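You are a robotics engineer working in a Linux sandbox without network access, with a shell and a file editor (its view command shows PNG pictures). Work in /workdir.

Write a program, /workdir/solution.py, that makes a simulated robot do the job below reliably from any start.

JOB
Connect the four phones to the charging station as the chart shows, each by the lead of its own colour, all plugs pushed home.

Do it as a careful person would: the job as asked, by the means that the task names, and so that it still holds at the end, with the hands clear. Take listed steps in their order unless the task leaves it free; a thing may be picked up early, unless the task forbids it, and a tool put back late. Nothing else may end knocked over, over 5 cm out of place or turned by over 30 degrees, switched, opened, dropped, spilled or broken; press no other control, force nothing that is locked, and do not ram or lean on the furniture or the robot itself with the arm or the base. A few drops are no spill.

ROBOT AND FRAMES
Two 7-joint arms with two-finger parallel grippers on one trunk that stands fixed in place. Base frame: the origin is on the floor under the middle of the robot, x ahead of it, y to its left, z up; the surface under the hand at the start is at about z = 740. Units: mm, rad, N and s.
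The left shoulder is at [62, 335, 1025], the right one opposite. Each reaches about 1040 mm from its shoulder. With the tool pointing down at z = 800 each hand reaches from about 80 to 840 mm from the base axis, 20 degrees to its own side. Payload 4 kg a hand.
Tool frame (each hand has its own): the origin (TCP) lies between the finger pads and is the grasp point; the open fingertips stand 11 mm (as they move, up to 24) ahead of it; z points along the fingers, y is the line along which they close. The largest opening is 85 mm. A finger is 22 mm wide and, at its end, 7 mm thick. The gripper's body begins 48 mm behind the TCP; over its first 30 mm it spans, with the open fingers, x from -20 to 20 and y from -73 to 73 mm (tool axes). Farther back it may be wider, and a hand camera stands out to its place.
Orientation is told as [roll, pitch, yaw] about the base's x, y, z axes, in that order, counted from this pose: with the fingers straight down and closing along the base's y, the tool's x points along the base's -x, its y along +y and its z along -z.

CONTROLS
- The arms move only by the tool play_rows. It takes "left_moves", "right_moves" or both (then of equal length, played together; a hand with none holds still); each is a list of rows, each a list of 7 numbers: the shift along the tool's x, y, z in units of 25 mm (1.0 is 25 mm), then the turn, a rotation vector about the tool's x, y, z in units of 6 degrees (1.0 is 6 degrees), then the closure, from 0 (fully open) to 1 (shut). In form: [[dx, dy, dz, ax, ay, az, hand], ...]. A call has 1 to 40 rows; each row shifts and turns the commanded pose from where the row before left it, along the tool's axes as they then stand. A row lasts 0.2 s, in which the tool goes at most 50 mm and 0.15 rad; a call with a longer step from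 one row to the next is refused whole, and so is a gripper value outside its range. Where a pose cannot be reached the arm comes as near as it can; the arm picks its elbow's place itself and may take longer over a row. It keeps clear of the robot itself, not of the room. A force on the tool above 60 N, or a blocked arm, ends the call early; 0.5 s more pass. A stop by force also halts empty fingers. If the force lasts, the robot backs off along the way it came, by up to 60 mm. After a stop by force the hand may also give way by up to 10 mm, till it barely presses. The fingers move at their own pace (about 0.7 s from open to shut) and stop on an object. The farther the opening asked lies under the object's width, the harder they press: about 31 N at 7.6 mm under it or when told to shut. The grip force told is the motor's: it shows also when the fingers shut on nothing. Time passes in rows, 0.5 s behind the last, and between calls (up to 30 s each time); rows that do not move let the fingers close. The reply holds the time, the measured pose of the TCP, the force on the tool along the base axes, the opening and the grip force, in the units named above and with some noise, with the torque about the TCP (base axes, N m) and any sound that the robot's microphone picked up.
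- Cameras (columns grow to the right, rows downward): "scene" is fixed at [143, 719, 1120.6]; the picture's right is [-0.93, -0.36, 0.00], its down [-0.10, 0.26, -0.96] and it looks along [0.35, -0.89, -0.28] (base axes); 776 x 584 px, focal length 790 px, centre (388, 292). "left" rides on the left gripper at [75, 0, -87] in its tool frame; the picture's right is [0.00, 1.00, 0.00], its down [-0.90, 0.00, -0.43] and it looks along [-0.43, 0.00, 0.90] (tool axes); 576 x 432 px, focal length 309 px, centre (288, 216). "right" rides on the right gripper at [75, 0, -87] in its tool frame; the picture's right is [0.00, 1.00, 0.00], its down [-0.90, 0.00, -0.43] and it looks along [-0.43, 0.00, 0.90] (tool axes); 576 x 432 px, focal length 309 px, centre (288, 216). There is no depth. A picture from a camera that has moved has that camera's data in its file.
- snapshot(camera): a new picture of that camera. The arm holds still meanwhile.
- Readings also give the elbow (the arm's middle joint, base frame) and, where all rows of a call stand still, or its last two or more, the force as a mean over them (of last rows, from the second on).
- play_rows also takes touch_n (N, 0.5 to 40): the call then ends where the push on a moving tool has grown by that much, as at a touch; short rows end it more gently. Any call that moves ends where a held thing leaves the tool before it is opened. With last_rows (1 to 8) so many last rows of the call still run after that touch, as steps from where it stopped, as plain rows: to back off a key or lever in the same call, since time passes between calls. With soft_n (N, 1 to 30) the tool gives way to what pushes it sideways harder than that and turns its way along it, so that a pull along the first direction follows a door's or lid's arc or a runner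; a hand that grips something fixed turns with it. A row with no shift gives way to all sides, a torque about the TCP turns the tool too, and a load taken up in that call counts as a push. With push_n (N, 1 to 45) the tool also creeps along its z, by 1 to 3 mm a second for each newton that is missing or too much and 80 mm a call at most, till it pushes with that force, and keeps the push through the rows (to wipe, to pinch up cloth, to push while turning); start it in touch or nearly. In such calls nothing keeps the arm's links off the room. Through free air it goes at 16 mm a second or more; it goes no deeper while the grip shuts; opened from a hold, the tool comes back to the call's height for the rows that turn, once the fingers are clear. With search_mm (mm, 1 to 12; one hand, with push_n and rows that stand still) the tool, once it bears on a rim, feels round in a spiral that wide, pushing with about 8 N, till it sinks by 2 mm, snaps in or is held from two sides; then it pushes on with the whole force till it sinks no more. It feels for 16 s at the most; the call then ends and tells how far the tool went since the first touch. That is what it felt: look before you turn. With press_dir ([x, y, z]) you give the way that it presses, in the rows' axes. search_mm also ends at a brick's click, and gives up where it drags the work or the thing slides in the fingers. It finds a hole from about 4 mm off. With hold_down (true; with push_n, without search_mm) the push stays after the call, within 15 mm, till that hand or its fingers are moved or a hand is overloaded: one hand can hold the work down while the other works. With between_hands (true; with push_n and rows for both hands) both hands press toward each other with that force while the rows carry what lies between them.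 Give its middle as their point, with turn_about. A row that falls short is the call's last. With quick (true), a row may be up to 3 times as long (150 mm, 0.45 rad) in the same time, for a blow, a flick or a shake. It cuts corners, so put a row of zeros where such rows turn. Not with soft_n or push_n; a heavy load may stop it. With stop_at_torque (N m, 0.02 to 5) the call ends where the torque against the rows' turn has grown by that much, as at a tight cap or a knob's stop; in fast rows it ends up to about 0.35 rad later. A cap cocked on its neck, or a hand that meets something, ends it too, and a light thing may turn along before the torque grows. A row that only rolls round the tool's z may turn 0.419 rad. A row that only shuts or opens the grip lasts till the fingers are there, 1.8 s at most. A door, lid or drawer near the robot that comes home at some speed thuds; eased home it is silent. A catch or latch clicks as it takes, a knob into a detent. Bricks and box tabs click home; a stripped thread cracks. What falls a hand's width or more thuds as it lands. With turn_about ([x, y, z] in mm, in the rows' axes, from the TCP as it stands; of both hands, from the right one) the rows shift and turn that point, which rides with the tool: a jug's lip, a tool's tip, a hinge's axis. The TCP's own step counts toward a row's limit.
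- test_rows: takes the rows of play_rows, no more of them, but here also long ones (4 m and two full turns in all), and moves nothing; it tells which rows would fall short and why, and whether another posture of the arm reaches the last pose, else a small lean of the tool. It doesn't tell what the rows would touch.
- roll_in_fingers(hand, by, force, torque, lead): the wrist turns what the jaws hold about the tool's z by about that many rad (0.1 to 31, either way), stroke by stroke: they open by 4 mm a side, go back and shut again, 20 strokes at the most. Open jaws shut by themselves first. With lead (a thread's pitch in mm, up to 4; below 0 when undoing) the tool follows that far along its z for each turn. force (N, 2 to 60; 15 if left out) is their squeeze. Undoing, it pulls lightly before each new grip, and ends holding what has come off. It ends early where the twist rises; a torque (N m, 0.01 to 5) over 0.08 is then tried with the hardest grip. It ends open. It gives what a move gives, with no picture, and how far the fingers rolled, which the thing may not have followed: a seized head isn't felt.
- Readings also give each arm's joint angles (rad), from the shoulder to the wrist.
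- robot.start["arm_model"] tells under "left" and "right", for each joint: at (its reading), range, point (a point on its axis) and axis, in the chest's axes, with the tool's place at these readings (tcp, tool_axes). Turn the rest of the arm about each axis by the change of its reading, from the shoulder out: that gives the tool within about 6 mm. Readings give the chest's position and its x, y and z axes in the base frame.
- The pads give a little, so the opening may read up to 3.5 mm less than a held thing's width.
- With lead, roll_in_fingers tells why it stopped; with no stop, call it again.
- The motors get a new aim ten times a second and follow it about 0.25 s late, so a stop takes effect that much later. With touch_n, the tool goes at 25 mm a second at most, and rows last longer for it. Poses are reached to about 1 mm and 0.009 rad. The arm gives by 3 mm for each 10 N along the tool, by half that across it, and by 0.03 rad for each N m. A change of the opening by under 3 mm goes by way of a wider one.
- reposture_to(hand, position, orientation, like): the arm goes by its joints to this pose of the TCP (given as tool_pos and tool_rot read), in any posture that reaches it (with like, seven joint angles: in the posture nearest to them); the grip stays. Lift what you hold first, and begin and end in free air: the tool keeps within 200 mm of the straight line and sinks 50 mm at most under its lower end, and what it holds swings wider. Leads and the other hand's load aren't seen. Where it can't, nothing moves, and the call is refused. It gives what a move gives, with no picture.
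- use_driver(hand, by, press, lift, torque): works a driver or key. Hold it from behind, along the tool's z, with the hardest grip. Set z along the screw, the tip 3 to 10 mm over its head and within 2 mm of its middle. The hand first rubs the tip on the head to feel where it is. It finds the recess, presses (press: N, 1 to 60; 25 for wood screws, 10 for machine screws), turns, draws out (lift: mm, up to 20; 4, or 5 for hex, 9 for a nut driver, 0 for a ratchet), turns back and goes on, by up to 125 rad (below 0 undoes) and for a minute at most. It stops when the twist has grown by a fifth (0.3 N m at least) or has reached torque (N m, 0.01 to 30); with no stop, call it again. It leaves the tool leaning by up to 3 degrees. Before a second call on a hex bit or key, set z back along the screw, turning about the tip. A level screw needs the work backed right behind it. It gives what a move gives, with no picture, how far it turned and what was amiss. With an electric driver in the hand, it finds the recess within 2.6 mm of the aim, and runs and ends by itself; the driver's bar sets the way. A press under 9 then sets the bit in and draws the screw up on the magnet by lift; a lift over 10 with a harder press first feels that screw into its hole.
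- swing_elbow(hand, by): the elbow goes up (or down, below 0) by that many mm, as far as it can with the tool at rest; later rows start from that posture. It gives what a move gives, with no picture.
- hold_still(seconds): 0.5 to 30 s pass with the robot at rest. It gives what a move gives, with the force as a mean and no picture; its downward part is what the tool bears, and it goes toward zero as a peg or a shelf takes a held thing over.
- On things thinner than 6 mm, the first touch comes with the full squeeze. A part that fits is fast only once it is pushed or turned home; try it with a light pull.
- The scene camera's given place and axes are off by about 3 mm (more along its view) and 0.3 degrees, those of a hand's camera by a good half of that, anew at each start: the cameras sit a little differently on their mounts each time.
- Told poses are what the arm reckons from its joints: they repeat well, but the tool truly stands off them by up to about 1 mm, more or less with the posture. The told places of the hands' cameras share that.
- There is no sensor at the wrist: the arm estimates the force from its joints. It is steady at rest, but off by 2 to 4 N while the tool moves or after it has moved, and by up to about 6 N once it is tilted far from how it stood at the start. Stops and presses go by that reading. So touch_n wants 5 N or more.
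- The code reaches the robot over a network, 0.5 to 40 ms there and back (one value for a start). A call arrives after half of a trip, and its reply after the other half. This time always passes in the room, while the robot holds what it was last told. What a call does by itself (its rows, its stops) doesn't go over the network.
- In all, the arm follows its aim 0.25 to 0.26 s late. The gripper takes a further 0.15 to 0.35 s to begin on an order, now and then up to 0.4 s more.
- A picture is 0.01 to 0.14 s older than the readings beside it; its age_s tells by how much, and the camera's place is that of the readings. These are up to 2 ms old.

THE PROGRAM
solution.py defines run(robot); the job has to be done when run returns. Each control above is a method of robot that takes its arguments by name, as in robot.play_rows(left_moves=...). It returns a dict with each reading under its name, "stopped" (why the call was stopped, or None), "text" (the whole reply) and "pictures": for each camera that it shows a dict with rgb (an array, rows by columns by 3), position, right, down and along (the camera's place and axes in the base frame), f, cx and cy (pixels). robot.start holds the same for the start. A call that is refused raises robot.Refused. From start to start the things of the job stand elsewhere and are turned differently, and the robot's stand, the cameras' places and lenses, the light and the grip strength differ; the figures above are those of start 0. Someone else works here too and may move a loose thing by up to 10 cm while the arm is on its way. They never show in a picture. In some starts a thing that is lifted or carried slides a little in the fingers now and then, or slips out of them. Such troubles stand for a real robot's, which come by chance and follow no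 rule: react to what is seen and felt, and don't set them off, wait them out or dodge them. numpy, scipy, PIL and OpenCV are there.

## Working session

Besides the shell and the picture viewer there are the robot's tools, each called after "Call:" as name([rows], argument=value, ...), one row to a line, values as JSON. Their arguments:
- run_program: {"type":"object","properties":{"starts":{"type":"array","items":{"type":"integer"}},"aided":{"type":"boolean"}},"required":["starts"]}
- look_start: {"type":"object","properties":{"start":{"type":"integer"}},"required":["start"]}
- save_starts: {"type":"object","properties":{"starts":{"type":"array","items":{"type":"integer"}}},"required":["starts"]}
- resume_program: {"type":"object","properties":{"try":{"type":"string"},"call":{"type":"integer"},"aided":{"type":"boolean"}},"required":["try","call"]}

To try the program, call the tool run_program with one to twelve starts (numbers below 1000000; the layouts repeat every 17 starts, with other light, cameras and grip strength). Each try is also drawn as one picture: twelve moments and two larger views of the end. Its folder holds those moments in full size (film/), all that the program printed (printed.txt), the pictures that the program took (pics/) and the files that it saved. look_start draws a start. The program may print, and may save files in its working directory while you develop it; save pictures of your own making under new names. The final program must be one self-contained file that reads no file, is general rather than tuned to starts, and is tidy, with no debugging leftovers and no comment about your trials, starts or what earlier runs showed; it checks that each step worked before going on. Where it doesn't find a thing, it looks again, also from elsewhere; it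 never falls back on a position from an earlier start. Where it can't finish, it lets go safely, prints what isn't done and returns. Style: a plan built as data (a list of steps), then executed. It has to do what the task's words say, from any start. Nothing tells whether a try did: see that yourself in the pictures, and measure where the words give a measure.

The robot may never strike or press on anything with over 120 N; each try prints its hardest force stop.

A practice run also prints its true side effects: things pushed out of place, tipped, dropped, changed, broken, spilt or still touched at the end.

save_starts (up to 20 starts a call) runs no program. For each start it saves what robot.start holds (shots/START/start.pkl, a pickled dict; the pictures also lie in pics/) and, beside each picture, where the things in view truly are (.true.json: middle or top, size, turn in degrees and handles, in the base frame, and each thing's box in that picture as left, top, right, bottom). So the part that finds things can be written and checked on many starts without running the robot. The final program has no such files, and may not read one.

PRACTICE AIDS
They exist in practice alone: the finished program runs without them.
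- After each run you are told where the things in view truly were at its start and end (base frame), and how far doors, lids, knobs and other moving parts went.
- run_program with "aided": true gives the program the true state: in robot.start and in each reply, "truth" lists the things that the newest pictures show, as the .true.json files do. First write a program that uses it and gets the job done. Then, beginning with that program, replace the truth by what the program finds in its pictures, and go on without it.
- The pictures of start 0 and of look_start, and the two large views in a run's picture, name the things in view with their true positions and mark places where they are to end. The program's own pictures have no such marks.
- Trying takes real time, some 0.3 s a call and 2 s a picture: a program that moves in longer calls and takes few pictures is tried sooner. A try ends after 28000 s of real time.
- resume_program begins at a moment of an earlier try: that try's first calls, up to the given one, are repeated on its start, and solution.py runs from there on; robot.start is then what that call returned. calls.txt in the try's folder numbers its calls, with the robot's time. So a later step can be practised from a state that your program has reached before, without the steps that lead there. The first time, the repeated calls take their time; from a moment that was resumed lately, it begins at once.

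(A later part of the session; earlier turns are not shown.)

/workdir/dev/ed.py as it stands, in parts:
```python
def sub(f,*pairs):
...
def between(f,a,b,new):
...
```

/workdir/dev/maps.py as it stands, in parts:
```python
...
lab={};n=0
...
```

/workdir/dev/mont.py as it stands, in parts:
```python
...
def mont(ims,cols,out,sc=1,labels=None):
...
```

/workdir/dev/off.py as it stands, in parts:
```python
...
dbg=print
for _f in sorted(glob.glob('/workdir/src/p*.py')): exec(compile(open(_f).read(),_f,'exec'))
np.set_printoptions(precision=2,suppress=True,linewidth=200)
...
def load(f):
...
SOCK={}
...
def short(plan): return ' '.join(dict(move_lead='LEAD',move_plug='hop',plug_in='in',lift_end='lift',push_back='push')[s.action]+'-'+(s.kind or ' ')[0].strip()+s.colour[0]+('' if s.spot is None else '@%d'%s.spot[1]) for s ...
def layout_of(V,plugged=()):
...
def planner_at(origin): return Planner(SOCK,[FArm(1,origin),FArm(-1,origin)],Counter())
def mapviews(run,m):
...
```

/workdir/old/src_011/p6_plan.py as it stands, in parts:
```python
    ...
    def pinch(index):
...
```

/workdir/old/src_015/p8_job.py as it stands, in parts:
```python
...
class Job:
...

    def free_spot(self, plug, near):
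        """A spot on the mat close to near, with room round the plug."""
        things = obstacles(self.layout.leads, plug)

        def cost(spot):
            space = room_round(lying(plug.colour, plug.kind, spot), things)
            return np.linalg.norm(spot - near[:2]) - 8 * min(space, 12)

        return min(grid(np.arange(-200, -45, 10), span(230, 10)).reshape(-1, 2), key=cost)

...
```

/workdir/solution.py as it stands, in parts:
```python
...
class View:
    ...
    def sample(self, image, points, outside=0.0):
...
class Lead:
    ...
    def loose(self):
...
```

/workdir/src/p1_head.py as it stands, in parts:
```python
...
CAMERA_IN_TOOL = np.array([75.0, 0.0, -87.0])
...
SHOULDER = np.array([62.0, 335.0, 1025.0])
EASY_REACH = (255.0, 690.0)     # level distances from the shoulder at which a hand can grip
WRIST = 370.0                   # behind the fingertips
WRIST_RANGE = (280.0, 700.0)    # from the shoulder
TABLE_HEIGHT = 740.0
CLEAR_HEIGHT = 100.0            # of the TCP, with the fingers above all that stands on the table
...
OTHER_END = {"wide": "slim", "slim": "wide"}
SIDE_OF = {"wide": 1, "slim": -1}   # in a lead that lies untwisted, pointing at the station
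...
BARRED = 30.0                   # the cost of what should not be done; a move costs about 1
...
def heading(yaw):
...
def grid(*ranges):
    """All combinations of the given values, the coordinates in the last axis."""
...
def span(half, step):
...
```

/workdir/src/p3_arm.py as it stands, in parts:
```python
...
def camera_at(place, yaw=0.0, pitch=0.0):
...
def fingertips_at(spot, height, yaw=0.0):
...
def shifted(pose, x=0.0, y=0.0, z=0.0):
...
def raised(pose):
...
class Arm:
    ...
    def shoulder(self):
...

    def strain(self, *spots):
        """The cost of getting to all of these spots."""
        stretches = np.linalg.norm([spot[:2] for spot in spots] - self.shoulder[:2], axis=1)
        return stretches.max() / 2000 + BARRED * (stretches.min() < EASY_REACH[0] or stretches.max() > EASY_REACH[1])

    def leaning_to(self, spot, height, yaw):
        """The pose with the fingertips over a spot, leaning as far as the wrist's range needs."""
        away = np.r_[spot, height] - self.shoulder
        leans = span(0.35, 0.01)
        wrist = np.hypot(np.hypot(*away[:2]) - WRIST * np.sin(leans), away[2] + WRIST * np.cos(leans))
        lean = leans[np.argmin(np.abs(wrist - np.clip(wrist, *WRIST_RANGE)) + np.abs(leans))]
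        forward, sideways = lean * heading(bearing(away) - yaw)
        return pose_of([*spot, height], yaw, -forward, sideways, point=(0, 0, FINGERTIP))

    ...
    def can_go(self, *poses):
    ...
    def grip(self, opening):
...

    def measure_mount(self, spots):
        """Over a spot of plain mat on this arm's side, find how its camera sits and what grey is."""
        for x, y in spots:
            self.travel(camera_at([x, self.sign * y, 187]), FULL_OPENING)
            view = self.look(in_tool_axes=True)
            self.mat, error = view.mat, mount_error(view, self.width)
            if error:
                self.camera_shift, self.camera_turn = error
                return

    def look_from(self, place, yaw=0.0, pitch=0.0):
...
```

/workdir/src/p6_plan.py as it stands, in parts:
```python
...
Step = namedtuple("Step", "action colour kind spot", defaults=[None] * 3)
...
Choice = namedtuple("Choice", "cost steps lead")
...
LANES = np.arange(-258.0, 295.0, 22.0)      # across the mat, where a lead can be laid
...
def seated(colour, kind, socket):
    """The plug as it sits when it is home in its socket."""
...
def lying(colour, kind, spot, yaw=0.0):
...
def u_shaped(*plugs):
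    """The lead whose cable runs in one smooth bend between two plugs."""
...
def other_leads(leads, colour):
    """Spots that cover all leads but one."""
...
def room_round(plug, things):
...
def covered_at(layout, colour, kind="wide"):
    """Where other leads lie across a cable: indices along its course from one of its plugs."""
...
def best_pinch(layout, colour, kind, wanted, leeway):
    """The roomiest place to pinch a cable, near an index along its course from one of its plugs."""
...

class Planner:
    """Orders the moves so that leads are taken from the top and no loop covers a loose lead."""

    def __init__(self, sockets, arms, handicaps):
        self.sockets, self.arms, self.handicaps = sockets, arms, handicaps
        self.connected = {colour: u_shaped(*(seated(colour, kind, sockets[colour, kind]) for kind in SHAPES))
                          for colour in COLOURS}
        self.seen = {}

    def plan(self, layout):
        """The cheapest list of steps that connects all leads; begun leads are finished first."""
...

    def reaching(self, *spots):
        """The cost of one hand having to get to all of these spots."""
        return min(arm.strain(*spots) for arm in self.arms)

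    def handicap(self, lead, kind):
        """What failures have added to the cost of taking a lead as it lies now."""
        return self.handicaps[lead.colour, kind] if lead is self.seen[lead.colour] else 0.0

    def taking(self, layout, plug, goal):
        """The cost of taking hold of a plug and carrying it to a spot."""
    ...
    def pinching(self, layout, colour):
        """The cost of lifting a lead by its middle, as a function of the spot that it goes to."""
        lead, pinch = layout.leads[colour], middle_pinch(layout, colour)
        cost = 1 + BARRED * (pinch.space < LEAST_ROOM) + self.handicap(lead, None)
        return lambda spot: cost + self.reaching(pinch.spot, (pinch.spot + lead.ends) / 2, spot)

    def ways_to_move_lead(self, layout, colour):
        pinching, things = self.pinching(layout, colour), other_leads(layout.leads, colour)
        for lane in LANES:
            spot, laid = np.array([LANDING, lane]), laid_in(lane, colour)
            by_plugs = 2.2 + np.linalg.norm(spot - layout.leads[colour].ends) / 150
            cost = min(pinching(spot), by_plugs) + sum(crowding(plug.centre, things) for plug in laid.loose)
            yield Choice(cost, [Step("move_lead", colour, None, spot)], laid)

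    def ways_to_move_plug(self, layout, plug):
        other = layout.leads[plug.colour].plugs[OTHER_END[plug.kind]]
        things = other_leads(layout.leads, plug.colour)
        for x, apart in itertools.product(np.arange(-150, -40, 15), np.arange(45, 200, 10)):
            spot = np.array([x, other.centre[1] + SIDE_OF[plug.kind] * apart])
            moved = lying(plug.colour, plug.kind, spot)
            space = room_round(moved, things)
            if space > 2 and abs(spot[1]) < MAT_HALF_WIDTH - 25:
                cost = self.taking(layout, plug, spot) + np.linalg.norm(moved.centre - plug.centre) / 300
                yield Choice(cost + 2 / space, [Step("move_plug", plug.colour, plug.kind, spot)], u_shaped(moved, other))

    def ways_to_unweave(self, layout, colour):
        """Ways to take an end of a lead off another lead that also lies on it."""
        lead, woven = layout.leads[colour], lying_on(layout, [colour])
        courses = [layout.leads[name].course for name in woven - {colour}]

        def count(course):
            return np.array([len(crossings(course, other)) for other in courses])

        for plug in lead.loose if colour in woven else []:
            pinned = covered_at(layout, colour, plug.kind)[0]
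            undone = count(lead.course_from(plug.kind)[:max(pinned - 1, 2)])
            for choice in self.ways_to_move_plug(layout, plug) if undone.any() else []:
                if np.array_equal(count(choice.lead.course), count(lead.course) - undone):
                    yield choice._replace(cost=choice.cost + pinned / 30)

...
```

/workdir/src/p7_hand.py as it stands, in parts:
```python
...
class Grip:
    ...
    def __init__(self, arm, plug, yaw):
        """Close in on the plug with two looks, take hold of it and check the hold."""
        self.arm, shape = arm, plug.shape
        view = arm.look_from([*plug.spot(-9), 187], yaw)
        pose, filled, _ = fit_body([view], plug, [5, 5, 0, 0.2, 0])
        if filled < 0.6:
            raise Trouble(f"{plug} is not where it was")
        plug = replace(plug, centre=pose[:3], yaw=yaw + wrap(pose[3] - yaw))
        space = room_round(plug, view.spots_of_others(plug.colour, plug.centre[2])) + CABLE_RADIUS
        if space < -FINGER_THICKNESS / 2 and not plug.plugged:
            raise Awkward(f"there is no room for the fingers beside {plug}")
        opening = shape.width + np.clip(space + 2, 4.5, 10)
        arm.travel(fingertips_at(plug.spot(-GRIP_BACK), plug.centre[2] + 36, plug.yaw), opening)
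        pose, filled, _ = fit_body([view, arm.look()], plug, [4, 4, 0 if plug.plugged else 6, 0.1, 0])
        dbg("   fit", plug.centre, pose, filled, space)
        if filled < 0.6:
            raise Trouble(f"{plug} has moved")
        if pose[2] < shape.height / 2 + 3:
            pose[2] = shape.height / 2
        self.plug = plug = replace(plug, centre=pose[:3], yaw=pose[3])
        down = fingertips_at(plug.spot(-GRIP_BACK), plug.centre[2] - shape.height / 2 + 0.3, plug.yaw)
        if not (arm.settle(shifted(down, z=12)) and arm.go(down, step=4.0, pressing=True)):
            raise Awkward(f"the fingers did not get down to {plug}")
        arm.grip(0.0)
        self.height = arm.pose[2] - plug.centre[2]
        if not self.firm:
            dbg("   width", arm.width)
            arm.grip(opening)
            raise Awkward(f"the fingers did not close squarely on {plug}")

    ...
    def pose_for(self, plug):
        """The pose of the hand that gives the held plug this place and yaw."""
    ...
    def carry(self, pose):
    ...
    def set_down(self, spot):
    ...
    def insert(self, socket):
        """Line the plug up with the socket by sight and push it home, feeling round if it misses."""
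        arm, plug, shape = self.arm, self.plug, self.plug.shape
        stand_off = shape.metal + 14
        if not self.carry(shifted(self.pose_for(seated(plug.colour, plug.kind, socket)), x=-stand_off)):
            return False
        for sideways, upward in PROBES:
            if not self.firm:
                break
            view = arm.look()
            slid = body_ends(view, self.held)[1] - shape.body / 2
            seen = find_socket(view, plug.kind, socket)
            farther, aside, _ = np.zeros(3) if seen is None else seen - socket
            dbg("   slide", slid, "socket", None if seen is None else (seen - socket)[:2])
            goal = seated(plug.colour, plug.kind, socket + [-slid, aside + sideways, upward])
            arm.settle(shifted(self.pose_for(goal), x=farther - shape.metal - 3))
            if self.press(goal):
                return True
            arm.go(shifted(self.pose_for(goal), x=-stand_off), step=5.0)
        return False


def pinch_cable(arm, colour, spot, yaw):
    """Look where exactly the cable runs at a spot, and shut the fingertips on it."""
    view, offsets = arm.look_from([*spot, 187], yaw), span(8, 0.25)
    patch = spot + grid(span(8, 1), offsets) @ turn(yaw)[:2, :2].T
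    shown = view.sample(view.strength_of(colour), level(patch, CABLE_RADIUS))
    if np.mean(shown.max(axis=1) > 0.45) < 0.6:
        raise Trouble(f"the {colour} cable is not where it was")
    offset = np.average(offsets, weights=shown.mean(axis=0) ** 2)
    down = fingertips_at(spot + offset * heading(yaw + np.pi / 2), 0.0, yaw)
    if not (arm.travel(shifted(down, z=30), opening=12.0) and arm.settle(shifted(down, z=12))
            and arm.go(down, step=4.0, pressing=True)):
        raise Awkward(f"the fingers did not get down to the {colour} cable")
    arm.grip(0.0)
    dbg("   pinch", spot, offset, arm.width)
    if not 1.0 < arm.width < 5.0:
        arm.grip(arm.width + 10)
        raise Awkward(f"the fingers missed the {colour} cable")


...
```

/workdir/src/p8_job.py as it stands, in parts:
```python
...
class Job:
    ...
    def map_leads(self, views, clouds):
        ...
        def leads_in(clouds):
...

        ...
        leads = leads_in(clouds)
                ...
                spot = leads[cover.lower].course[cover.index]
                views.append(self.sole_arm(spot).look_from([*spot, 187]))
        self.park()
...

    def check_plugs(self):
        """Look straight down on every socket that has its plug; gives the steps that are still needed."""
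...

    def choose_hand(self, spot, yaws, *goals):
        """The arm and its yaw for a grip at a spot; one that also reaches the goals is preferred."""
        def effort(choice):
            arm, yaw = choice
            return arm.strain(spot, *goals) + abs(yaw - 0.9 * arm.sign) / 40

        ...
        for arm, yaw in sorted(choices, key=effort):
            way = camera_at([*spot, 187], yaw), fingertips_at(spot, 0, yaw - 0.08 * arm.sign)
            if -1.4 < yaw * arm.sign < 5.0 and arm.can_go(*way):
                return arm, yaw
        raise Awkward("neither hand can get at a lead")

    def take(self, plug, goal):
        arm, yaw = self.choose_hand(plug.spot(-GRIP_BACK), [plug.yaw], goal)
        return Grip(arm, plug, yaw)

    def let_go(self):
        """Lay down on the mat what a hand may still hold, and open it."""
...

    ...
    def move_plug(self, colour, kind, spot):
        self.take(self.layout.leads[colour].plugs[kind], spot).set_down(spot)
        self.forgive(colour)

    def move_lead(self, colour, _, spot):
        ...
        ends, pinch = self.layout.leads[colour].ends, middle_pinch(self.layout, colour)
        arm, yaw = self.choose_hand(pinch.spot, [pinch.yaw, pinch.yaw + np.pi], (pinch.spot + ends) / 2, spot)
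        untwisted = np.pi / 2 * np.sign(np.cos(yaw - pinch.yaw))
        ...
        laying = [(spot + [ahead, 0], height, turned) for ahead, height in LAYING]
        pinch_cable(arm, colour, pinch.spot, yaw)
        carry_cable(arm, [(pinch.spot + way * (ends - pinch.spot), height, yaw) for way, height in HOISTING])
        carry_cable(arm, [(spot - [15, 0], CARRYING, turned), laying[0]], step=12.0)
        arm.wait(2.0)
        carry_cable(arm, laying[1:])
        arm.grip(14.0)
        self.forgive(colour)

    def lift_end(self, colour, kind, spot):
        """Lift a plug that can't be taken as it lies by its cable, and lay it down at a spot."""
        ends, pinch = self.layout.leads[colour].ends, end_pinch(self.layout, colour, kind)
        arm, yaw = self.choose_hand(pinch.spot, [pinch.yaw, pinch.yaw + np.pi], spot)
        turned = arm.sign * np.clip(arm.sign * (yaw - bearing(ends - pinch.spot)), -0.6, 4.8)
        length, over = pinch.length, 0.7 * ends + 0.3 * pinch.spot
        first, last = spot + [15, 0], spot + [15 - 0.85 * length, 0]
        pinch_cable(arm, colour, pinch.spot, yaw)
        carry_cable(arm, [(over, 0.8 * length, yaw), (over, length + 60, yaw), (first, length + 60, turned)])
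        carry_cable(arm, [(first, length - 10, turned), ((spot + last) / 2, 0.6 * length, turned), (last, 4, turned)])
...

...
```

Call:
run_program(starts=[1,6,10,13], aided=true)

```text
start 1: the program ran to its end; ended at 860 s after 549 calls; force stops 0; side effects: none; picture: runs/018_start1/film.png
truly, at the start (base frame, mm): red lead middle [311.0, -132.0, 743.0]; wide red plug middle [385.0, -32.0, 744.0], turned -60.0 degrees; slim red plug middle [424.0, -124.0, 744.0], turned -58.0 degrees; green lead middle [252.0, 128.0, 740.0]; wide green plug middle [364.0, 170.0, 744.0], turned -94.0 degrees; slim green plug middle [355.0, 71.0, 744.0], turned -94.0 degrees; yellow lead middle [324.0, -196.0, 743.0]; wide yellow plug middle [442.0, -184.0, 744.0], turned -107.0 degrees; slim yellow plug middle [409.0, -278.0, 743.0], turned -108.0 degrees; blue lead middle [387.0, 90.0, 742.0]; wide blue plug middle [471.0, 175.0, 744.0], turned -69.0 degrees; slim blue plug middle [506.0, 81.0, 743.0], turned -69.0 degrees; red cased phone middle [596.0, 193.0, 771.0], turned -90.0 degrees; green cased phone middle [596.0, 113.0, 771.0], turned -90.0 degrees; yellow cased phone middle [596.0, -143.0, 771.0], turned -90.0 degrees; blue cased phone middle [596.0, -223.0, 771.0], turned -90.0 degrees
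truly, at the end (base frame, mm): red lead middle [426.0, 102.0, 772.0]; wide red plug middle [517.0, 17.0, 774.0], turned -90.0 degrees; slim red plug middle [517.0, 194.0, 771.0], turned -90.0 degrees; green lead middle [426.0, 34.0, 769.0]; wide green plug middle [517.0, -47.0, 774.0], turned -90.0 degrees; slim green plug middle [517.0, 113.0, 771.0], turned -90.0 degrees; yellow lead middle [419.0, -47.0, 756.0]; wide yellow plug middle [517.0, 49.0, 774.0], turned -90.0 degrees; slim yellow plug middle [518.0, -143.0, 771.0], turned -90.0 degrees; blue lead middle [414.0, -150.0, 754.0]; wide blue plug middle [517.0, -79.0, 774.0], turned -90.0 degrees; slim blue plug middle [518.0, -223.0, 771.0], turned -90.0 degrees; return label middle [518.0, -405.0, 815.0], turned -90.0 degrees; label feeder middle [566.0, -405.0, 777.0], turned -90.0 degrees; foam-packed phone middle [370.0, -445.0, 748.0], turned 0.0 degrees; teal mailer left inner wall middle [397.0, -550.0, 741.0], turned to -0.0 degrees (shut 90.0, open 0.0)
truly, parts that move: teal mailer left inner wall turns from 90 (shut) to 0 (open) degrees: -0 at the start, -0 to -0 on the way, -0 at the end
chart: red to port 2, green to port 4, yellow to port 1, blue to port 5
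done: all plugs are home
END 8 maps 17

start 6: the program ran to its end; ended at 1090 s after 782 calls; force stops 0; side effects: none; picture: runs/018_start6/film.png
truly, at the start (base frame, mm): red lead middle [311.0, 89.0, 744.0]; wide red plug middle [407.0, 160.0, 744.0], turned -78.0 degrees; slim red plug middle [426.0, 62.0, 744.0], turned -80.0 degrees; green lead middle [322.0, 247.0, 743.0]; wide green plug middle [397.0, 341.0, 744.0], turned -62.0 degrees; slim green plug middle [439.0, 250.0, 743.0], turned -66.0 degrees; yellow lead middle [316.0, -8.0, 743.0]; wide yellow plug middle [434.0, -16.0, 744.0], turned -117.0 degrees; slim yellow plug middle [387.0, -104.0, 743.0], turned -119.0 degrees; blue lead middle [337.0, 144.0, 743.0]; wide blue plug middle [434.0, 204.0, 745.0], turned -87.0 degrees; slim blue plug middle [453.0, 107.0, 743.0], turned -84.0 degrees; red cased phone middle [596.0, 293.0, 771.0], turned -90.0 degrees; return label middle [518.0, -305.0, 815.0], turned -90.0 degrees; green cased phone middle [596.0, 213.0, 771.0], turned -90.0 degrees; blue cased phone middle [596.0, -123.0, 771.0], turned -90.0 degrees
truly, at the end (base frame, mm): red lead middle [345.0, 6.0, 742.0]; wide red plug middle [446.0, 84.0, 744.0], turned -80.0 degrees; slim red plug middle [446.0, -12.0, 743.0], turned -57.0 degrees; green lead middle [349.0, 314.0, 743.0]; wide green plug middle [469.0, 376.0, 744.0], turned -89.0 degrees; slim green plug middle [440.0, 251.0, 743.0], turned -77.0 degrees; yellow lead middle [329.0, -176.0, 744.0]; wide yellow plug middle [440.0, -126.0, 744.0], turned -92.0 degrees; slim yellow plug middle [429.0, -215.0, 743.0], turned -80.0 degrees; blue lead middle [365.0, 192.0, 743.0]; wide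 blue plug middle [486.0, 252.0, 745.0], turned -88.0 degrees; slim blue plug middle [454.0, 107.0, 743.0], turned -97.0 degrees; return label middle [518.0, -305.0, 815.0], turned -90.0 degrees; teal mailer left back ear middle [474.0, -526.0, 741.0], turned to 0.0 degrees (shut 90.0, open 0.0); teal mailer left wall top middle [397.0, -482.0, 741.0], turned to -0.0 degrees (shut 90.0, open 0.0); teal mailer left inner wall middle [397.0, -450.0, 741.0], turned to -0.0 degrees (shut 90.0, open 0.0)
truly, parts that move: teal mailer left inner wall turns from 90 (shut) to 0 (open) degrees: -0 at the start, -0 to -0 on the way, -0 at the end; teal mailer left lid wing turns from 90 (shut) to 0 (open) degrees: 0 at the start, 0 to 0 on the way, 0 at the end; teal mailer left back ear turns from 90 (shut) to 0 (open) degrees: 0 at the start, 0 to 0 on the way, 0 at the end; teal mailer left wall top turns from 90 (shut) to 0 (open) degrees: -0 at the start, -0 to -0 on the way, -0 at the end
chart: red to port 2, green to port 4, yellow to port 1, blue to port 5
giving up: too many steps have failed
not done: the wide red plug, the slim red plug, the wide green plug, the slim green plug, the wide yellow plug, the slim yellow plug, the wide blue plug, the slim blue plug not home
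END 0 maps 26

start 10: the program crashed; ended at 249 s after 141 calls; force stops 0; side effects: ct red lead slim is still touched; picture: runs/018_start10/film.png
truly, at the start (base frame, mm): red lead middle [424.0, -124.0, 742.0]; wide red plug middle [509.0, -41.0, 744.0], turned -71.0 degrees; slim red plug middle [542.0, -135.0, 743.0], turned -71.0 degrees; green lead middle [488.0, 242.0, 742.0]; wide green plug middle [604.0, 268.0, 744.0], turned -102.0 degrees; slim green plug middle [583.0, 171.0, 743.0], turned -102.0 degrees; yellow lead middle [462.0, -293.0, 742.0]; wide yellow plug middle [533.0, -217.0, 744.0], turned -55.0 degrees; slim yellow plug middle [590.0, -299.0, 743.0], turned -55.0 degrees; blue lead middle [478.0, 129.0, 742.0]; wide blue plug middle [597.0, 130.0, 744.0], turned -115.0 degrees; slim blue plug middle [555.0, 39.0, 743.0], turned -115.0 degrees; green cased phone middle [696.0, 113.0, 771.0], turned -90.0 degrees; red cased phone middle [696.0, 193.0, 771.0], turned -90.0 degrees; slim charger middle [470.0, -355.0, 748.0], turned 0.0 degrees; return label middle [618.0, -405.0, 815.0], turned -90.0 degrees
truly, at the end (base frame, mm): red lead middle [511.0, 93.0, 783.0]; wide red plug middle [617.0, 17.0, 774.0], turned -90.0 degrees; slim red plug middle [594.0, 169.0, 818.0], turned -92.0 degrees; green lead middle [439.0, 282.0, 743.0]; wide green plug middle [539.0, 322.0, 744.0], turned -107.0 degrees; slim green plug middle [548.0, 246.0, 743.0], turned -75.0 degrees; yellow lead middle [462.0, -293.0, 742.0]; wide yellow plug middle [533.0, -217.0, 744.0], turned -55.0 degrees; slim yellow plug middle [590.0, -299.0, 743.0], turned -55.0 degrees; blue lead middle [433.0, -269.0, 746.0]; wide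 blue plug middle [544.0, -233.0, 752.0], turned -106.0 degrees; slim blue plug middle [530.0, -313.0, 743.0], turned -78.0 degrees; red cased phone middle [696.0, 193.0, 771.0], turned -90.0 degrees; green cased phone middle [696.0, 113.0, 771.0], turned -90.0 degrees; chart middle [900.0, 33.0, 873.0], turned -88.0 degrees; yellow cased phone middle [696.0, -143.0, 771.0], turned -90.0 degrees
truly, parts that move: teal mailer left inner wall turns from 90 (shut) to 0 (open) degrees: -0 at the start, -0 to -0 on the way, -0 at the end
chart: red to port 2, green to port 4, yellow to port 1, blue to port 5
Traceback (most recent call last):
  File "solution.py", line 1507, in run
    step()
    ~~~~^^
  File "solution.py", line 1488, in connect_leads
    getattr(self, action)(colour, kind, spot)
    ~~~~~~~~~~~~~~~~~~~~~^^^^^^^^^^^^^^^^^^^^
  File "solution.py", line 1408, in plug_in
    grip.set_down(free_spot(self.layout, plug))
                  ^^^^^^^^^
NameError: name 'free_spot' is not defined

start 13: the program ran to its end; ended at 592 s after 398 calls; force stops 0; side effects: none; picture: runs/018_start13/film.png
truly, at the start (base frame, mm): red lead middle [382.0, -9.0, 743.0]; wide red plug middle [497.0, 22.0, 744.0], turned -100.0 degrees; slim red plug middle [479.0, -77.0, 743.0], turned -100.0 degrees; green lead middle [495.0, 351.0, 742.0]; wide green plug middle [613.0, 336.0, 744.0], turned -122.0 degrees; slim green plug middle [560.0, 252.0, 743.0], turned -122.0 degrees; yellow lead middle [309.0, -95.0, 741.0]; wide yellow plug middle [395.0, -13.0, 744.0], turned -71.0 degrees; slim yellow plug middle [427.0, -107.0, 743.0], turned -71.0 degrees; blue lead middle [431.0, 156.0, 742.0]; wide blue plug middle [536.0, 211.0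, 744.0], turned -87.0 degrees; slim blue plug middle [541.0, 111.0, 743.0], turned -87.0 degrees; red cased phone middle [646.0, 243.0, 771.0], turned -90.0 degrees; green cased phone middle [646.0, 163.0, 771.0], turned -90.0 degrees; yellow cased phone middle [646.0, -93.0, 771.0], turned -90.0 degrees; return label middle [568.0, -355.0, 815.0], turned -90.0 degrees
truly, at the end (base frame, mm): red lead middle [486.0, 149.0, 762.0]; wide red plug middle [567.0, 67.0, 774.0], turned -90.0 degrees; slim red plug middle [567.0, 243.0, 771.0], turned -90.0 degrees; green lead middle [482.0, 89.0, 759.0]; wide green plug middle [567.0, 3.0, 774.0], turned -90.0 degrees; slim green plug middle [567.0, 164.0, 771.0], turned -90.0 degrees; yellow lead middle [468.0, 3.0, 756.0]; wide yellow plug middle [567.0, 99.0, 774.0], turned -90.0 degrees; slim yellow plug middle [568.0, -92.0, 771.0], turned -90.0 degrees; blue lead middle [464.0, -102.0, 754.0]; wide blue plug middle [567.0, -29.0, 774.0], turned -90.0 degrees; slim blue plug middle [568.0, -173.0, 771.0], turned -90.0 degrees; return label middle [568.0, -355.0, 815.0], turned -90.0 degrees; teal mailer left inner wall middle [447.0, -500.0, 741.0], turned to -0.0 degrees (shut 90.0, open 0.0); foam-packed phone middle [420.0, -395.0, 748.0], turned 0.0 degrees; teal mailer left wall top middle [447.0, -531.0, 741.0], turned to -0.0 degrees (shut 90.0, open 0.0)
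truly, parts that move: teal mailer left inner wall turns from 90 (shut) to 0 (open) degrees: -0 at the start, -0 to -0 on the way, -0 at the end; teal mailer left wall top turns from 90 (shut) to 0 (open) degrees: -0 at the start, -0 to -0 on the way, -0 at the end
chart: red to port 2, green to port 4, yellow to port 1, blue to port 5
done: all plugs are home
END 8 maps 12
```

```bash
cd /workdir; cat > dev/lg.sh <<'EOF'
#!/bin/sh
grep -vE "^    go|LOOK|^TRUE|^MAP|home\?|^socket|^   cost|covers \[\]|^   fit" /workdir/runs/$1/log.txt | sed -E "s/([0-9]\.[0-9])[0-9]+/\1/g; s/^PLAN \['([^']*)'.*/PLAN \1/; s/[',]//g; s/ +/ /g" | awk '/^PLAN/{printf "\n%d ",++n} {printf "%s|",$0}' | sed -E 's/PLAN //; s/press short/P/g; s/socket/so/g; s/slide/sl/g; s/covers//; s/True/T/g'| cut -c1-${2:-200}; echo
EOF
sh dev/lg.sh 018_start6 170; sh dev/lg.sh 018_start10 260; tail -8 runs/018_start10/log.txt | cut -c1-250; grep -h "home?" runs/018*/log.txt | awk '{printf "%s %s %s; ",$3,$6,$7}'; python3 dev/maps.py 018_start6 1 20
```

```text
  [(y r 38 0.7) (r y 16 0.6) (r b 31 0.7) (g b 18 0.6) (b g 46 0.7)]|
1 hop-wb@167|  [(y r 38 0.7) (r y 16 0.7) (r b 40 0.7) (g b 32 0.7)]|
2 hop-sr@-111|  [(y r 42 0.7) (r b 41 0.7) (g b 32 0.7)]|
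3 LEAD-y@-258| pinch [-258.0 -53.9 ] 0.5 2.0|  [(r b 41 0.7) (g b 32 0.7)]|
4 LEAD-r@-60| pinch [-278.2 22.1] -2.0 2.7|  [(g b 32 0.7)]|
5 hop-wg@297|  [(g b 21 0.7)]|
6 hop-wg@291|  [(g b 19 0.7)]|
7 hop-wg@291|  [(g b 20 0.7)]|
8 hop-wg@291|  [(g b 19 0.7)]|
9 hop-wg@291|  [(g b 19 0.7)]|
10 hop-wg@291|  [(g b 19 0.7)]|
11 hop-wg@291|  [(g b 19 0.7)]|
12 hop-wg@291|  [(g b 19 0.7)]|
13 hop-wg@291|  [(g b 19 0.7)]|
14 hop-wg@291|  [(g b 19 0.7)]|
15 hop-wg@291|  [(g b 19 0.7)]|
16 hop-wg@291|  [(g b 20 0.7)]|
17 hop-wg@291|  [(g b 19 0.7)]|
18 hop-wg@291|  [(g b 19 0.7)]|
19 hop-wg@291|  [(g b 19 0.7)]|
20 hop-wg@291|  [(g b 19 0.7)]|
21 hop-wg@291|  [(g b 19 0.7)]|
22 hop-wg@291|  [(g b 19 0.7)]|
23 hop-wg@291|  [(g b 19 0.7)]|
24 hop-wg@291|  [(g b 19 0.7)]|
25 hop-wg@291|  [(g b 20 0.7)]|
26 hop-wg@291|


1 LEAD-b@-258| pinch [-206.9 171.1] -2.0 2.8|  [(b y 0 0.7) (b y 35 0.4)]|
2 LEAD-g@292| pinch [-198.6 270.2] 0.1 2.8|  [(b y 35 0.5)]|
3 in-wr| sl 0.2 so [0. 0.]| P -1.2 T|  [(b y 35 0.5)]|
4 in-sr|

  LOOK v040_r___init__
    go r t=239.6 [ -84.55 -115.38   63.25   -0.41    0.      0.  ] err [-0.53  0.18  1.75  0.34  0.2  -0.2 ] F [-1.8, -1.2, 0.3] w 21.5  q [-0.2  1.1 -1.1  1.5  1.   1.2  1.6] 
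  LOOK v041_r___init__
   fit [ -81.62 -116.67    3.25] [ -81.68 -116.83    3.2    -0.41    0.  ] 0.8756474692989289 21.8
    go r t=242.0 [ -84.61 -115.54   36.3    -0.41    0.      0.  ] err [ 1.14  0.24 -0.1   0.3   0.2  -0.2 ] F [-2.5, -0.4, -0.5] w 21.5  q [-0.1  1.1 -1.   1.5  1.   1.1  1.6] 
    go r t=243.1 [ -84.61 -115.54   24.3    -0.41    0.      0.  ] err [ 0.63  0.64 -0.2   0.3   0.2   0.  ] F [-1.2, -1.4, 3.1] w 21.5  q [-0.1  1.1 -1.   1.6  1.   1.1  1.6] 
    go r t=244.2 [ -84.61 -115.54   24.3    -0.41    0.      0.  ] err [ 0.74  0.14 -0.    0.3   0.2   0.  ] F [-2.1, -1.0, 3.8] w 12.0  q [-0.1  1.1 -1.   1.6  1.   1.1  1.6] 
    go r t=249.5 [-35.1  207.5   51.95   0.     0.     0.  ] err [ -3.9  -22.94  46.65  -3.22  -0.2    0.7 ] F [-1.5, -1.9, 0.8] w 12.0  q [ 0.7  1.4 -1.   0.1  1.   1.7  2.3] NOT OK None['right hand out of reach, approached as far as the arm can']
slim -0.2 -0.8; slim -0.6 -0.6; wide -0.6 0.4; wide -0.6 0.0; wide 0.4 0.2; wide 0.0 0.4; slim -0.6 -1.0; slim -0.6 -0.8; slim -0.4 -0.8; slim -1.0 -0.8; wide -0.6 0.0; wide 2.6 1.0; wide 2.2 1.0; wide 2.0 1.0; slim 0.4 -0.8; slim 0.6 -0.8; 
```

View /workdir/v/a.png

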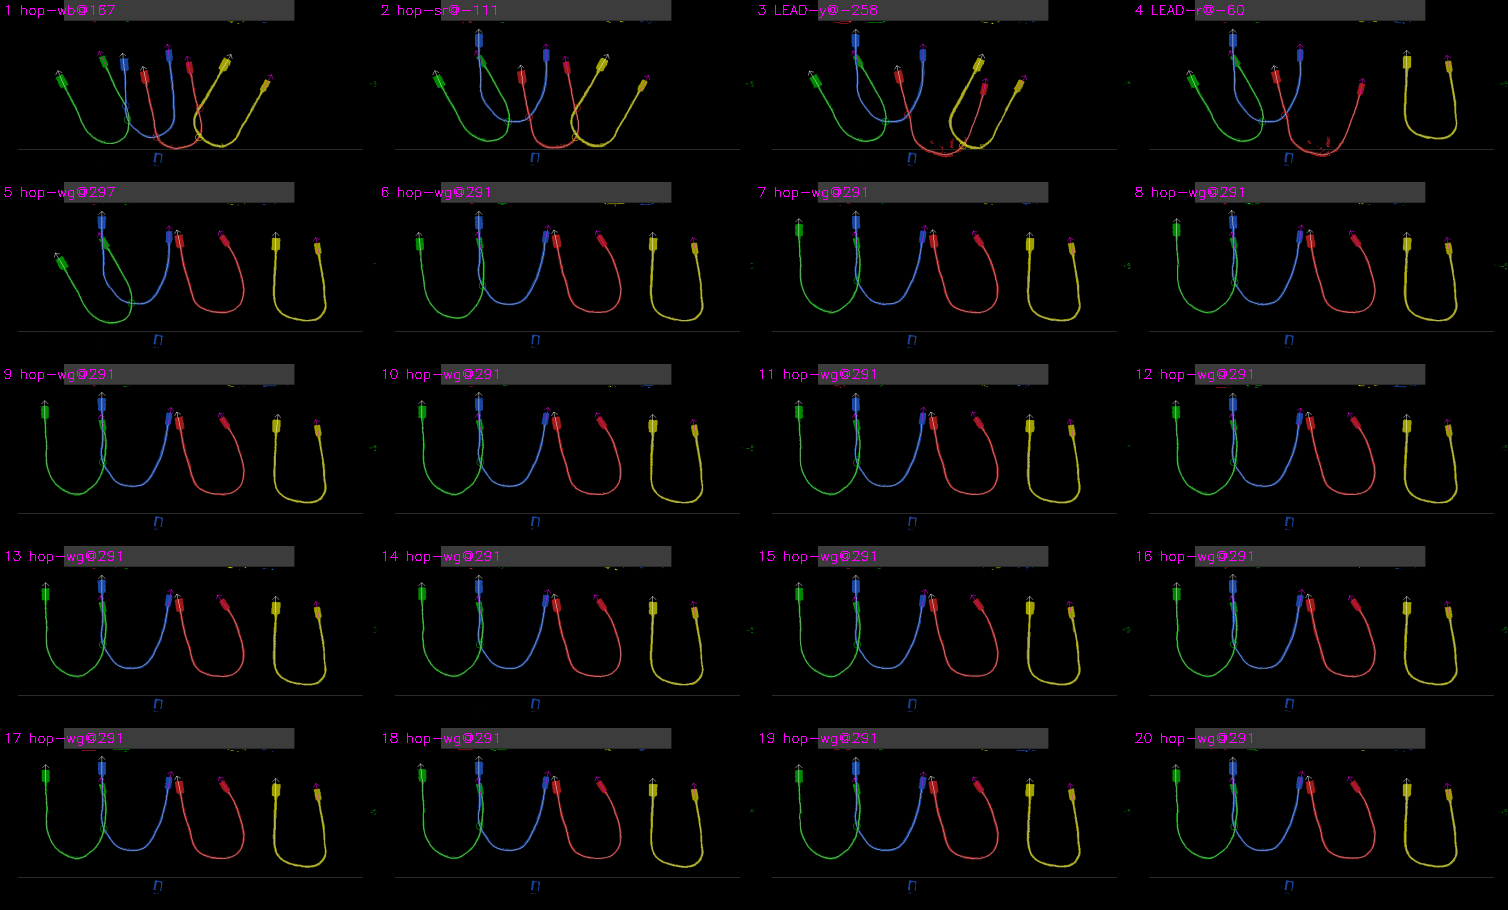

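```bash
cd /workdir && tail -14 runs/018_start10/calls.txt | cut -c1-400; python3 - <<'EOF'
import pickle
d=pickle.load(open('shots/0/start.pkl','rb'))
for j in d['arm_model']['left'].items() if isinstance(d['arm_model']['left'],dict) else []: print(j)
EOF
sh dev/lg.sh 018_start1 150; python3 dev/maps.py 018_start1
```

```text
128 230.2 s play_rows
129 230.2 s snapshot
130 232.2 s play_rows
131 233.0 s reposture_to
132 235.3 s test_rows
133 235.3 s test_rows
134 238.4 s play_rows
135 238.4 s snapshot
136 239.6 s play_rows
137 239.6 s snapshot
138 242.0 s play_rows
139 243.1 s play_rows
140 244.2 s play_rows
141 249.5 s play_rows
('at', [0.35709, 0.40649, -0.32673, 1.34652, 0.12881, 1.409, 2.46144])
('range', [[-3.05433, 3.05433], [-2.19911, 2.19911], [-3.05433, 3.05433], [0.03491, 2.53073], [-3.05433, 3.05433], [-2.04204, 2.04204], [-3.05433, 3.05433]])
('point', [[60.0, 330.0, -128.4], [61.9, 335.0, 0.0], [142.0, 311.9, 193.2], [216.1, 277.9, 387.3], [372.2, 143.5, 354.6], [453.4, 77.7, 337.6], [453.3, 77.5, 170.1]])
('axis', [[0.0, 0.0, -1.0], [0.3496, 0.9369, 0.0], [0.3704, -0.1382, 0.9185], [0.6073, 0.7843, -0.1269], [0.7676, -0.6204, -0.1607], [0.6286, 0.7777, -0.0002], [0.0001, -0.0003, -1.0]])
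('slides', [False, False, False, False, False, False, False])
('tcp', [453.3, 77.5, 28.1])
('tool_axes', [[-1.0, -0.0004, -0.0001], [-0.0004, 1.0, -0.0003], [0.0001, -0.0003, -1.0]])
  [(y r 34 0.7) (r y 10 0.6) (g b 29 0.7)]|
1 hop-sr@-193|  [(y r 38 0.7) (g b 29 0.7)]|
2 hop-wg@281|  [(y r 38 0.6) (g b 22 0.6)]|
3 LEAD-y@-258| pinch [-261.7 -160.8] 0.0 2.4|  [(g b 23 0.6)]|
4 LEAD-g@-126| pinch [-230.2 261.9] -0.3 3.2|
5 LEAD-b@270| pinch [-199.6 80.4] 0.0 3.2|
6 LEAD-r@6| pinch [-276.8 -168.5] -0.7 3.6|
7 in-wr| sl 0.0 so [-0.6 0. ]| P 0.1 T|
8 in-sr| sl -0.1 so [-1.8 0.3]| P 0.3 T|
9 in-wg| sl 0.6 so [-1.2 -0.3]| P 0.0 T|
10 in-sg| sl 1.0 so [-1.5 -0.3]| P -0.0 T|
11 LEAD-y@-104| pinch [-259.7 -261.2] -2.2 2.4|
12 in-sy| sl 0.3 so [-1.2 -0.6]| P -0.3 T|
13 in-wy| sl -0.1 so [-0.9 0. ]| P 0.4 T|
14 LEAD-b@-214| pinch [-244.4 271.6] -3.1 3.2|
15 in-wb| sl 0.0 so [-0.6 0. ]| P 0.3 T|
16 in-sb| sl 0.6 so [-0.9 -0.6]| P -0.2 T|
17 []|
```

View /workdir/v/a.png

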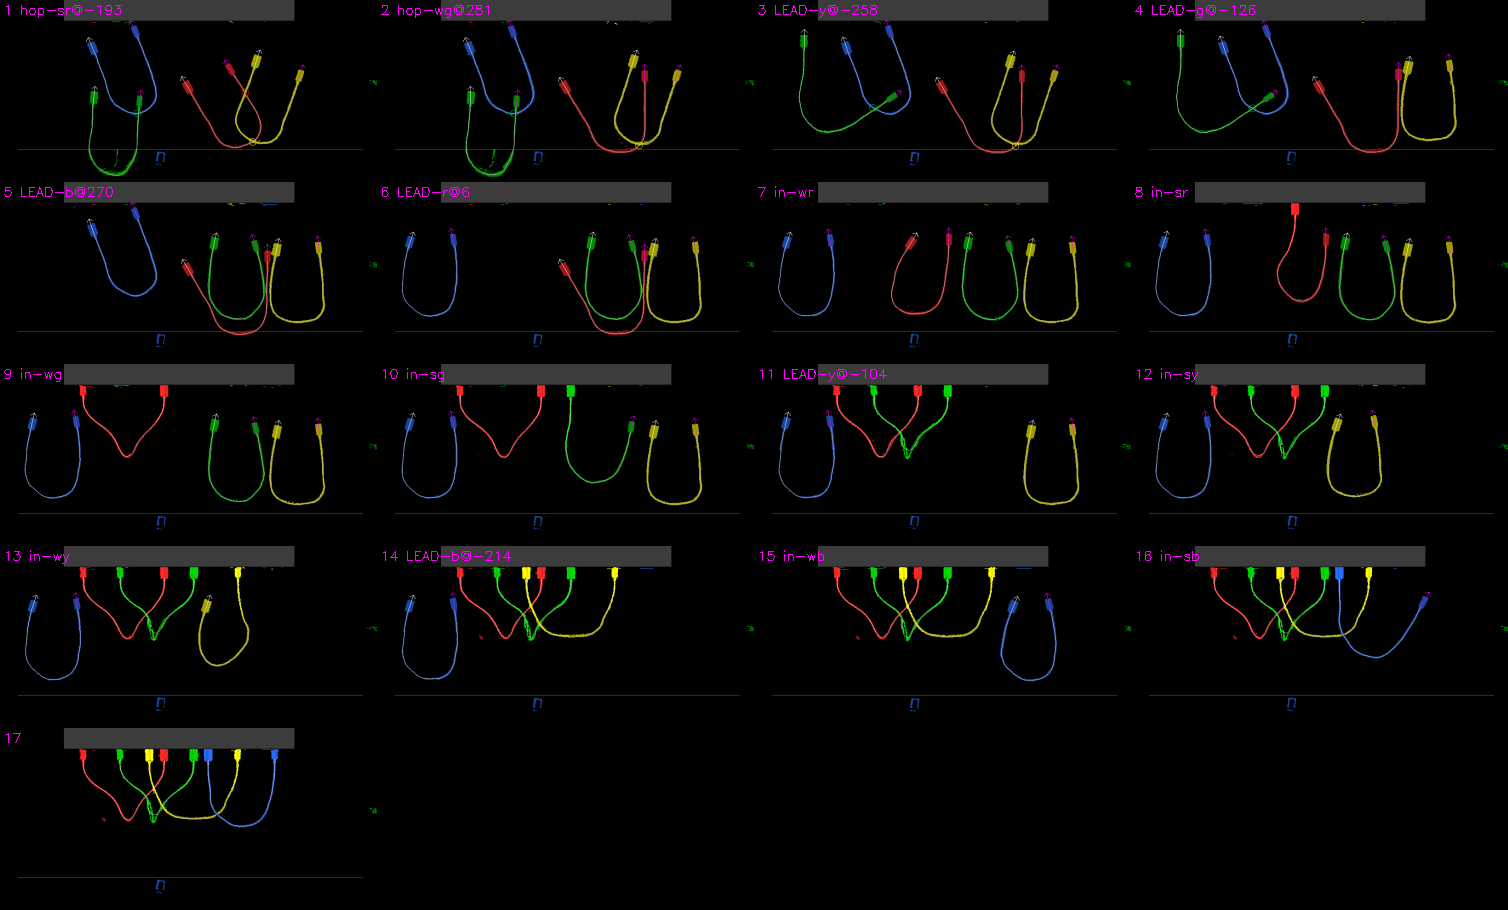

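```bash
cd /workdir/dev; cat > lint.py <<'EOF'
import ast,sys,builtins,re,collections
src=open(sys.argv[1]).read(); t=ast.parse(src)
stored=set(dir(builtins)); loaded=collections.Counter(); attrs=set(); defs=set()
for n in ast.walk(t):
    if isinstance(n,ast.Name):
        if isinstance(n.ctx,ast.Load): loaded[n.id]+=1
        else: stored.add(n.id)
    elif isinstance(n,(ast.FunctionDef,ast.ClassDef)): stored.add(n.name); defs.add(n.name)
    elif isinstance(n,ast.arg): stored.add(n.arg)
    elif isinstance(n,ast.alias): stored.add((n.asname or n.name).split('.')[0]); defs.add(n.asname or n.name)
    elif isinstance(n,ast.ExceptHandler) and n.name: stored.add(n.name)
    elif isinstance(n,ast.Attribute): attrs.add(n.attr)
    elif isinstance(n,ast.Constant) and isinstance(n.value,str): attrs.add(n.value)
print('undefined',set(loaded)-stored); print('unused',{d for d in (defs|stored)-set(dir(builtins)) if d not in loaded and d not in attrs and not d.startswith('_')})
EOF
python3 - <<'EOF'
from ed import *
S='/workdir/src/'
if 'def free_spot' not in open(S+'p6_plan.py').read():
  sub(S+'p1_head.py',("EASY_REACH = (255.0, 690.0)     # level distances from the shoulder at which a hand can grip\n","UPRIGHT_REACH = (255.0, 700.0)  # level distances from the shoulder at which a hand can grip,\nLEANING_REACH = (215.0, 725.0)  # and at which it can pinch\n"),("(280.0, 700.0)","(270.0, 705.0)"))
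  between(S+'p3_arm.py',"    def strain(","    def leaning_to",'''    def strain(self, *spots, reach=UPRIGHT_REACH):
        """The cost of getting to all of these spots."""
        stretches = np.linalg.norm([spot[:2] for spot in spots] - self.shoulder[:2], axis=1)
        return stretches.max() / 2000 + BARRED * (stretches.min() < reach[0] or stretches.max() > reach[1])

''')
  sub(S+'p3_arm.py',('''    def measure_mount(''','''    def look_down(self, spot, yaw=0.0):
        """A close view from straight above a spot, the hand turned from yaw only as its reach needs."""
        yaws = yaw + self.sign * np.array([0, 0.4, 0.8, 1.2, 1.6]) * (1 if yaw * self.sign < 1.2 else -1)
        yaw = min(yaws, key=lambda yaw: self.strain(camera_at([*spot, 0], yaw)) > BARRED)
        return self.look_from([*spot, CLEAR_HEIGHT - CAMERA_IN_TOOL[2]], yaw)

    def measure_mount('''))
  sub(S+'p7_hand.py',("arm.look_from([*plug.spot(-9), 187], yaw)","arm.look_down(plug.spot(-9), yaw)"),
   ("arm.look_from([*spot, 187], yaw)","arm.look_down(spot, yaw)"),
   ("down = fingertips_at(spot + offset * heading(yaw + np.pi / 2), 0.0, yaw)","down = arm.leaning_to(spot + offset * heading(yaw + np.pi / 2), 0.0, yaw)"),
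   ("""        if not self.carry(shifted(self.pose_for(seated(plug.colour, plug.kind, socket)), x=-stand_off)):
""","""        before = shifted(self.pose_for(seated(plug.colour, plug.kind, socket)), x=-stand_off)
        if not (arm.can_go(raised(arm.aim), raised(before), shifted(before, x=stand_off + 10)) and self.carry(before)):
"""))
  sub(S+'p8_job.py',("look_from([*spot, 187])","look_down(spot)"),
   ("def choose_hand(self, spot, yaws, *goals):","def choose_hand(self, spot, yaws, goals, reach):"),("arm.strain(spot, *goals) +","arm.strain(spot, *goals, reach=reach) +"),
   ("""            way = camera_at([*spot, 187], yaw), fingertips_at(spot, 0, yaw - 0.08 * arm.sign)
            if -1.4 < yaw * arm.sign < 5.0 and arm.can_go(*way):
""","""            down = (arm.leaning_to if reach == LEANING_REACH else fingertips_at)(spot, 0, yaw - 0.08 * arm.sign)
            if -1.4 < yaw * arm.sign < 5.0 and arm.can_go(raised(down), down):
"""),
   ("[plug.yaw], goal)","[plug.yaw], [goal], UPRIGHT_REACH)"),
   ("""    def let_go(""",'''    def pinch(self, colour, pinch, *goals):
        """Pinch a cable; gives the arm that has it and that hand's yaw."""
        arm, yaw = self.choose_hand(pinch.spot, [pinch.yaw, pinch.yaw + np.pi], goals, LEANING_REACH)
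        pinch_cable(arm, colour, pinch.spot, yaw)
        return arm, yaw

    def let_go('''),
   ("self.choose_hand(pinch.spot, [pinch.yaw, pinch.yaw + np.pi], (pinch.spot + ends) / 2, spot)","self.pinch(colour, pinch, (pinch.spot + ends) / 2, spot)"),
   ("self.choose_hand(pinch.spot, [pinch.yaw, pinch.yaw + np.pi], spot)","self.pinch(colour, pinch, spot)"),
   ("LAYING]\n        pinch_cable(arm, colour, pinch.spot, yaw)\n","LAYING]\n"),("length, 0]\n        pinch_cable(arm, colour, pinch.spot, yaw)\n","length, 0]\n"),
   ("free_spot(self.layout, plug)","free_spot(self.layout, plug, self.sockets[colour, kind])"),
   ("""spot).set_down(spot)
""","""spot).set_down(spot)
        self.handicaps[colour, "by plugs"] += 1.0
"""),
   ("""laying[1:])
        arm.grip(14.0)
""","""laying[1:])
        arm.grip(14.0)
        self.handicaps[colour, spot[1]] += 0.5
        self.handicaps[colour, "by plugs"] = 0.0
"""))
  sub(S+'p6_plan.py',('''class Planner:''','''def end_pinch(layout, colour, kind):
    """Where to pinch a cable to lift one plug: behind what lies across it close to the plug."""
    close = [index for index in covered_at(layout, colour, kind) if index < 14]
    return best_pinch(layout, colour, kind, 5 + max([2, *close]), 15)


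def resting_places(layout, plug):
    """Each way in which the plug can lie beside the other end of its lead, with the room round it."""
    other = layout.leads[plug.colour].plugs[OTHER_END[plug.kind]]
    things = other_leads(layout.leads, plug.colour)
    for x, apart in itertools.product(np.arange(-150, -40, 15), np.arange(45, 200, 10)):
        y = np.clip(other.centre[1] + SIDE_OF[plug.kind] * apart, LANES[0] - 30, LANES[-1] + 30)
        moved = lying(plug.colour, plug.kind, [x, y])
        yield moved, room_round(moved, things)


def free_spot(layout, plug, near):
    """Where to set a plug down: with room round it and, as far as that allows, near a spot."""
    def cost(place):
        moved, space = place
        return np.linalg.norm(moved.centre - near) - 12 * min(space, 12)

    return min(resting_places(layout, plug), key=cost)[0].centre[:2]


class Planner:'''),
  ('''    def reaching(self, *spots):''','''    def reaching(self, *spots, reach=UPRIGHT_REACH):'''),("arm.strain(*spots) for","arm.strain(*spots, reach=reach) for"),
  ("(pinch.spot + lead.ends) / 2, spot)","(pinch.spot + lead.ends) / 2, spot, reach=LEANING_REACH)"),
  ("by_plugs = 2.2 + np.linalg","by_plugs = 2.2 + self.handicaps[colour, \"by plugs\"] ** 3 + np.linalg"),
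  ("""        return self.handicaps[lead.colour, kind] if""","""        return self.handicaps[lead.colour, kind] if"""))
  between(S+'p6_plan.py',"    def ways_to_move_plug","    def ways_to_unweave",'''    def ways_to_move_plug(self, layout, plug):
        other = layout.leads[plug.colour].plugs[OTHER_END[plug.kind]]
        for moved, space in resting_places(layout, plug):
            spot, way = moved.centre[:2], np.linalg.norm(moved.centre - plug.centre)
            if space > 2 and way > 25:
                cost = self.taking(layout, plug, spot) + way / 300 + 2 / space
                yield Choice(cost + self.handicaps[plug.colour, "by plugs"] ** 3,
                             [Step("move_plug", plug.colour, plug.kind, spot)], u_shaped(moved, other))

''')
EOF
cd ..; sh build.sh; python3 dev/lint.py solution.py; cd dev; cat > t.py <<'EOF'
from off import *
for run,m,o in (('018_start6',5,(525,85,740)),('018_start10',4,(625,-15,740))):
    V=mapviews(run,m); C,Lo=layout_of(V); print(short(planner_at(o).plan(Lo)))
print(free_spot(Lo,Lo.leads['red'].loose[0],SOCK['red','slim']),end_pinch(Lo,'red','slim'))
ims=[]
for f in sorted(glob.glob(f'/workdir/runs/018_start13/v*check_plugs.pkl')):
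    v=load(f); P=grid(np.arange(12,-40,-.25),v.position[1]-span(22,.25),[37.8])[:,:,0]; print(v.position,end=' ')
    ims.append(np.stack([v.sample(v.rgb[...,i],P) for i in range(3)],-1).astype(np.uint8))
mont(ims,8,'/workdir/v/a.png',1)
EOF
python3 t.py
```

```text
undefined set()
unused {'run'}
   cost 20.047837982431457 [('green', 'blue', np.int64(32))]
LEAD-g@270 LEAD-b@-214 in-wr in-sr LEAD-b@-126 LEAD-y@116 in-sb in-wb LEAD-y@-60 in-sy in-wy in-sg in-wg
   cost 13.889644140651544 [('blue', 'yellow', np.int64(35))]
in-sr in-sg in-wg LEAD-b@292 LEAD-y@-104 in-sy in-wy LEAD-b@-214 in-wb in-sb
[-45. -13.] Pinch(spot=array([-130.55,  -94.13]), yaw=np.float64(-0.5382328434937192), length=62.0, space=20.0)
[  -0.27 -210.14  201.47] [  -0.53 -129.74  200.97] [ -0.96 -65.54 200.57] [ -2.3  -31.44 200.12] [ -2.89  32.55 199.62] [ -3.39  64.65 199.82] [ -3.49 129.86 199.72] [ -2.63 209.56 199.42] 
```

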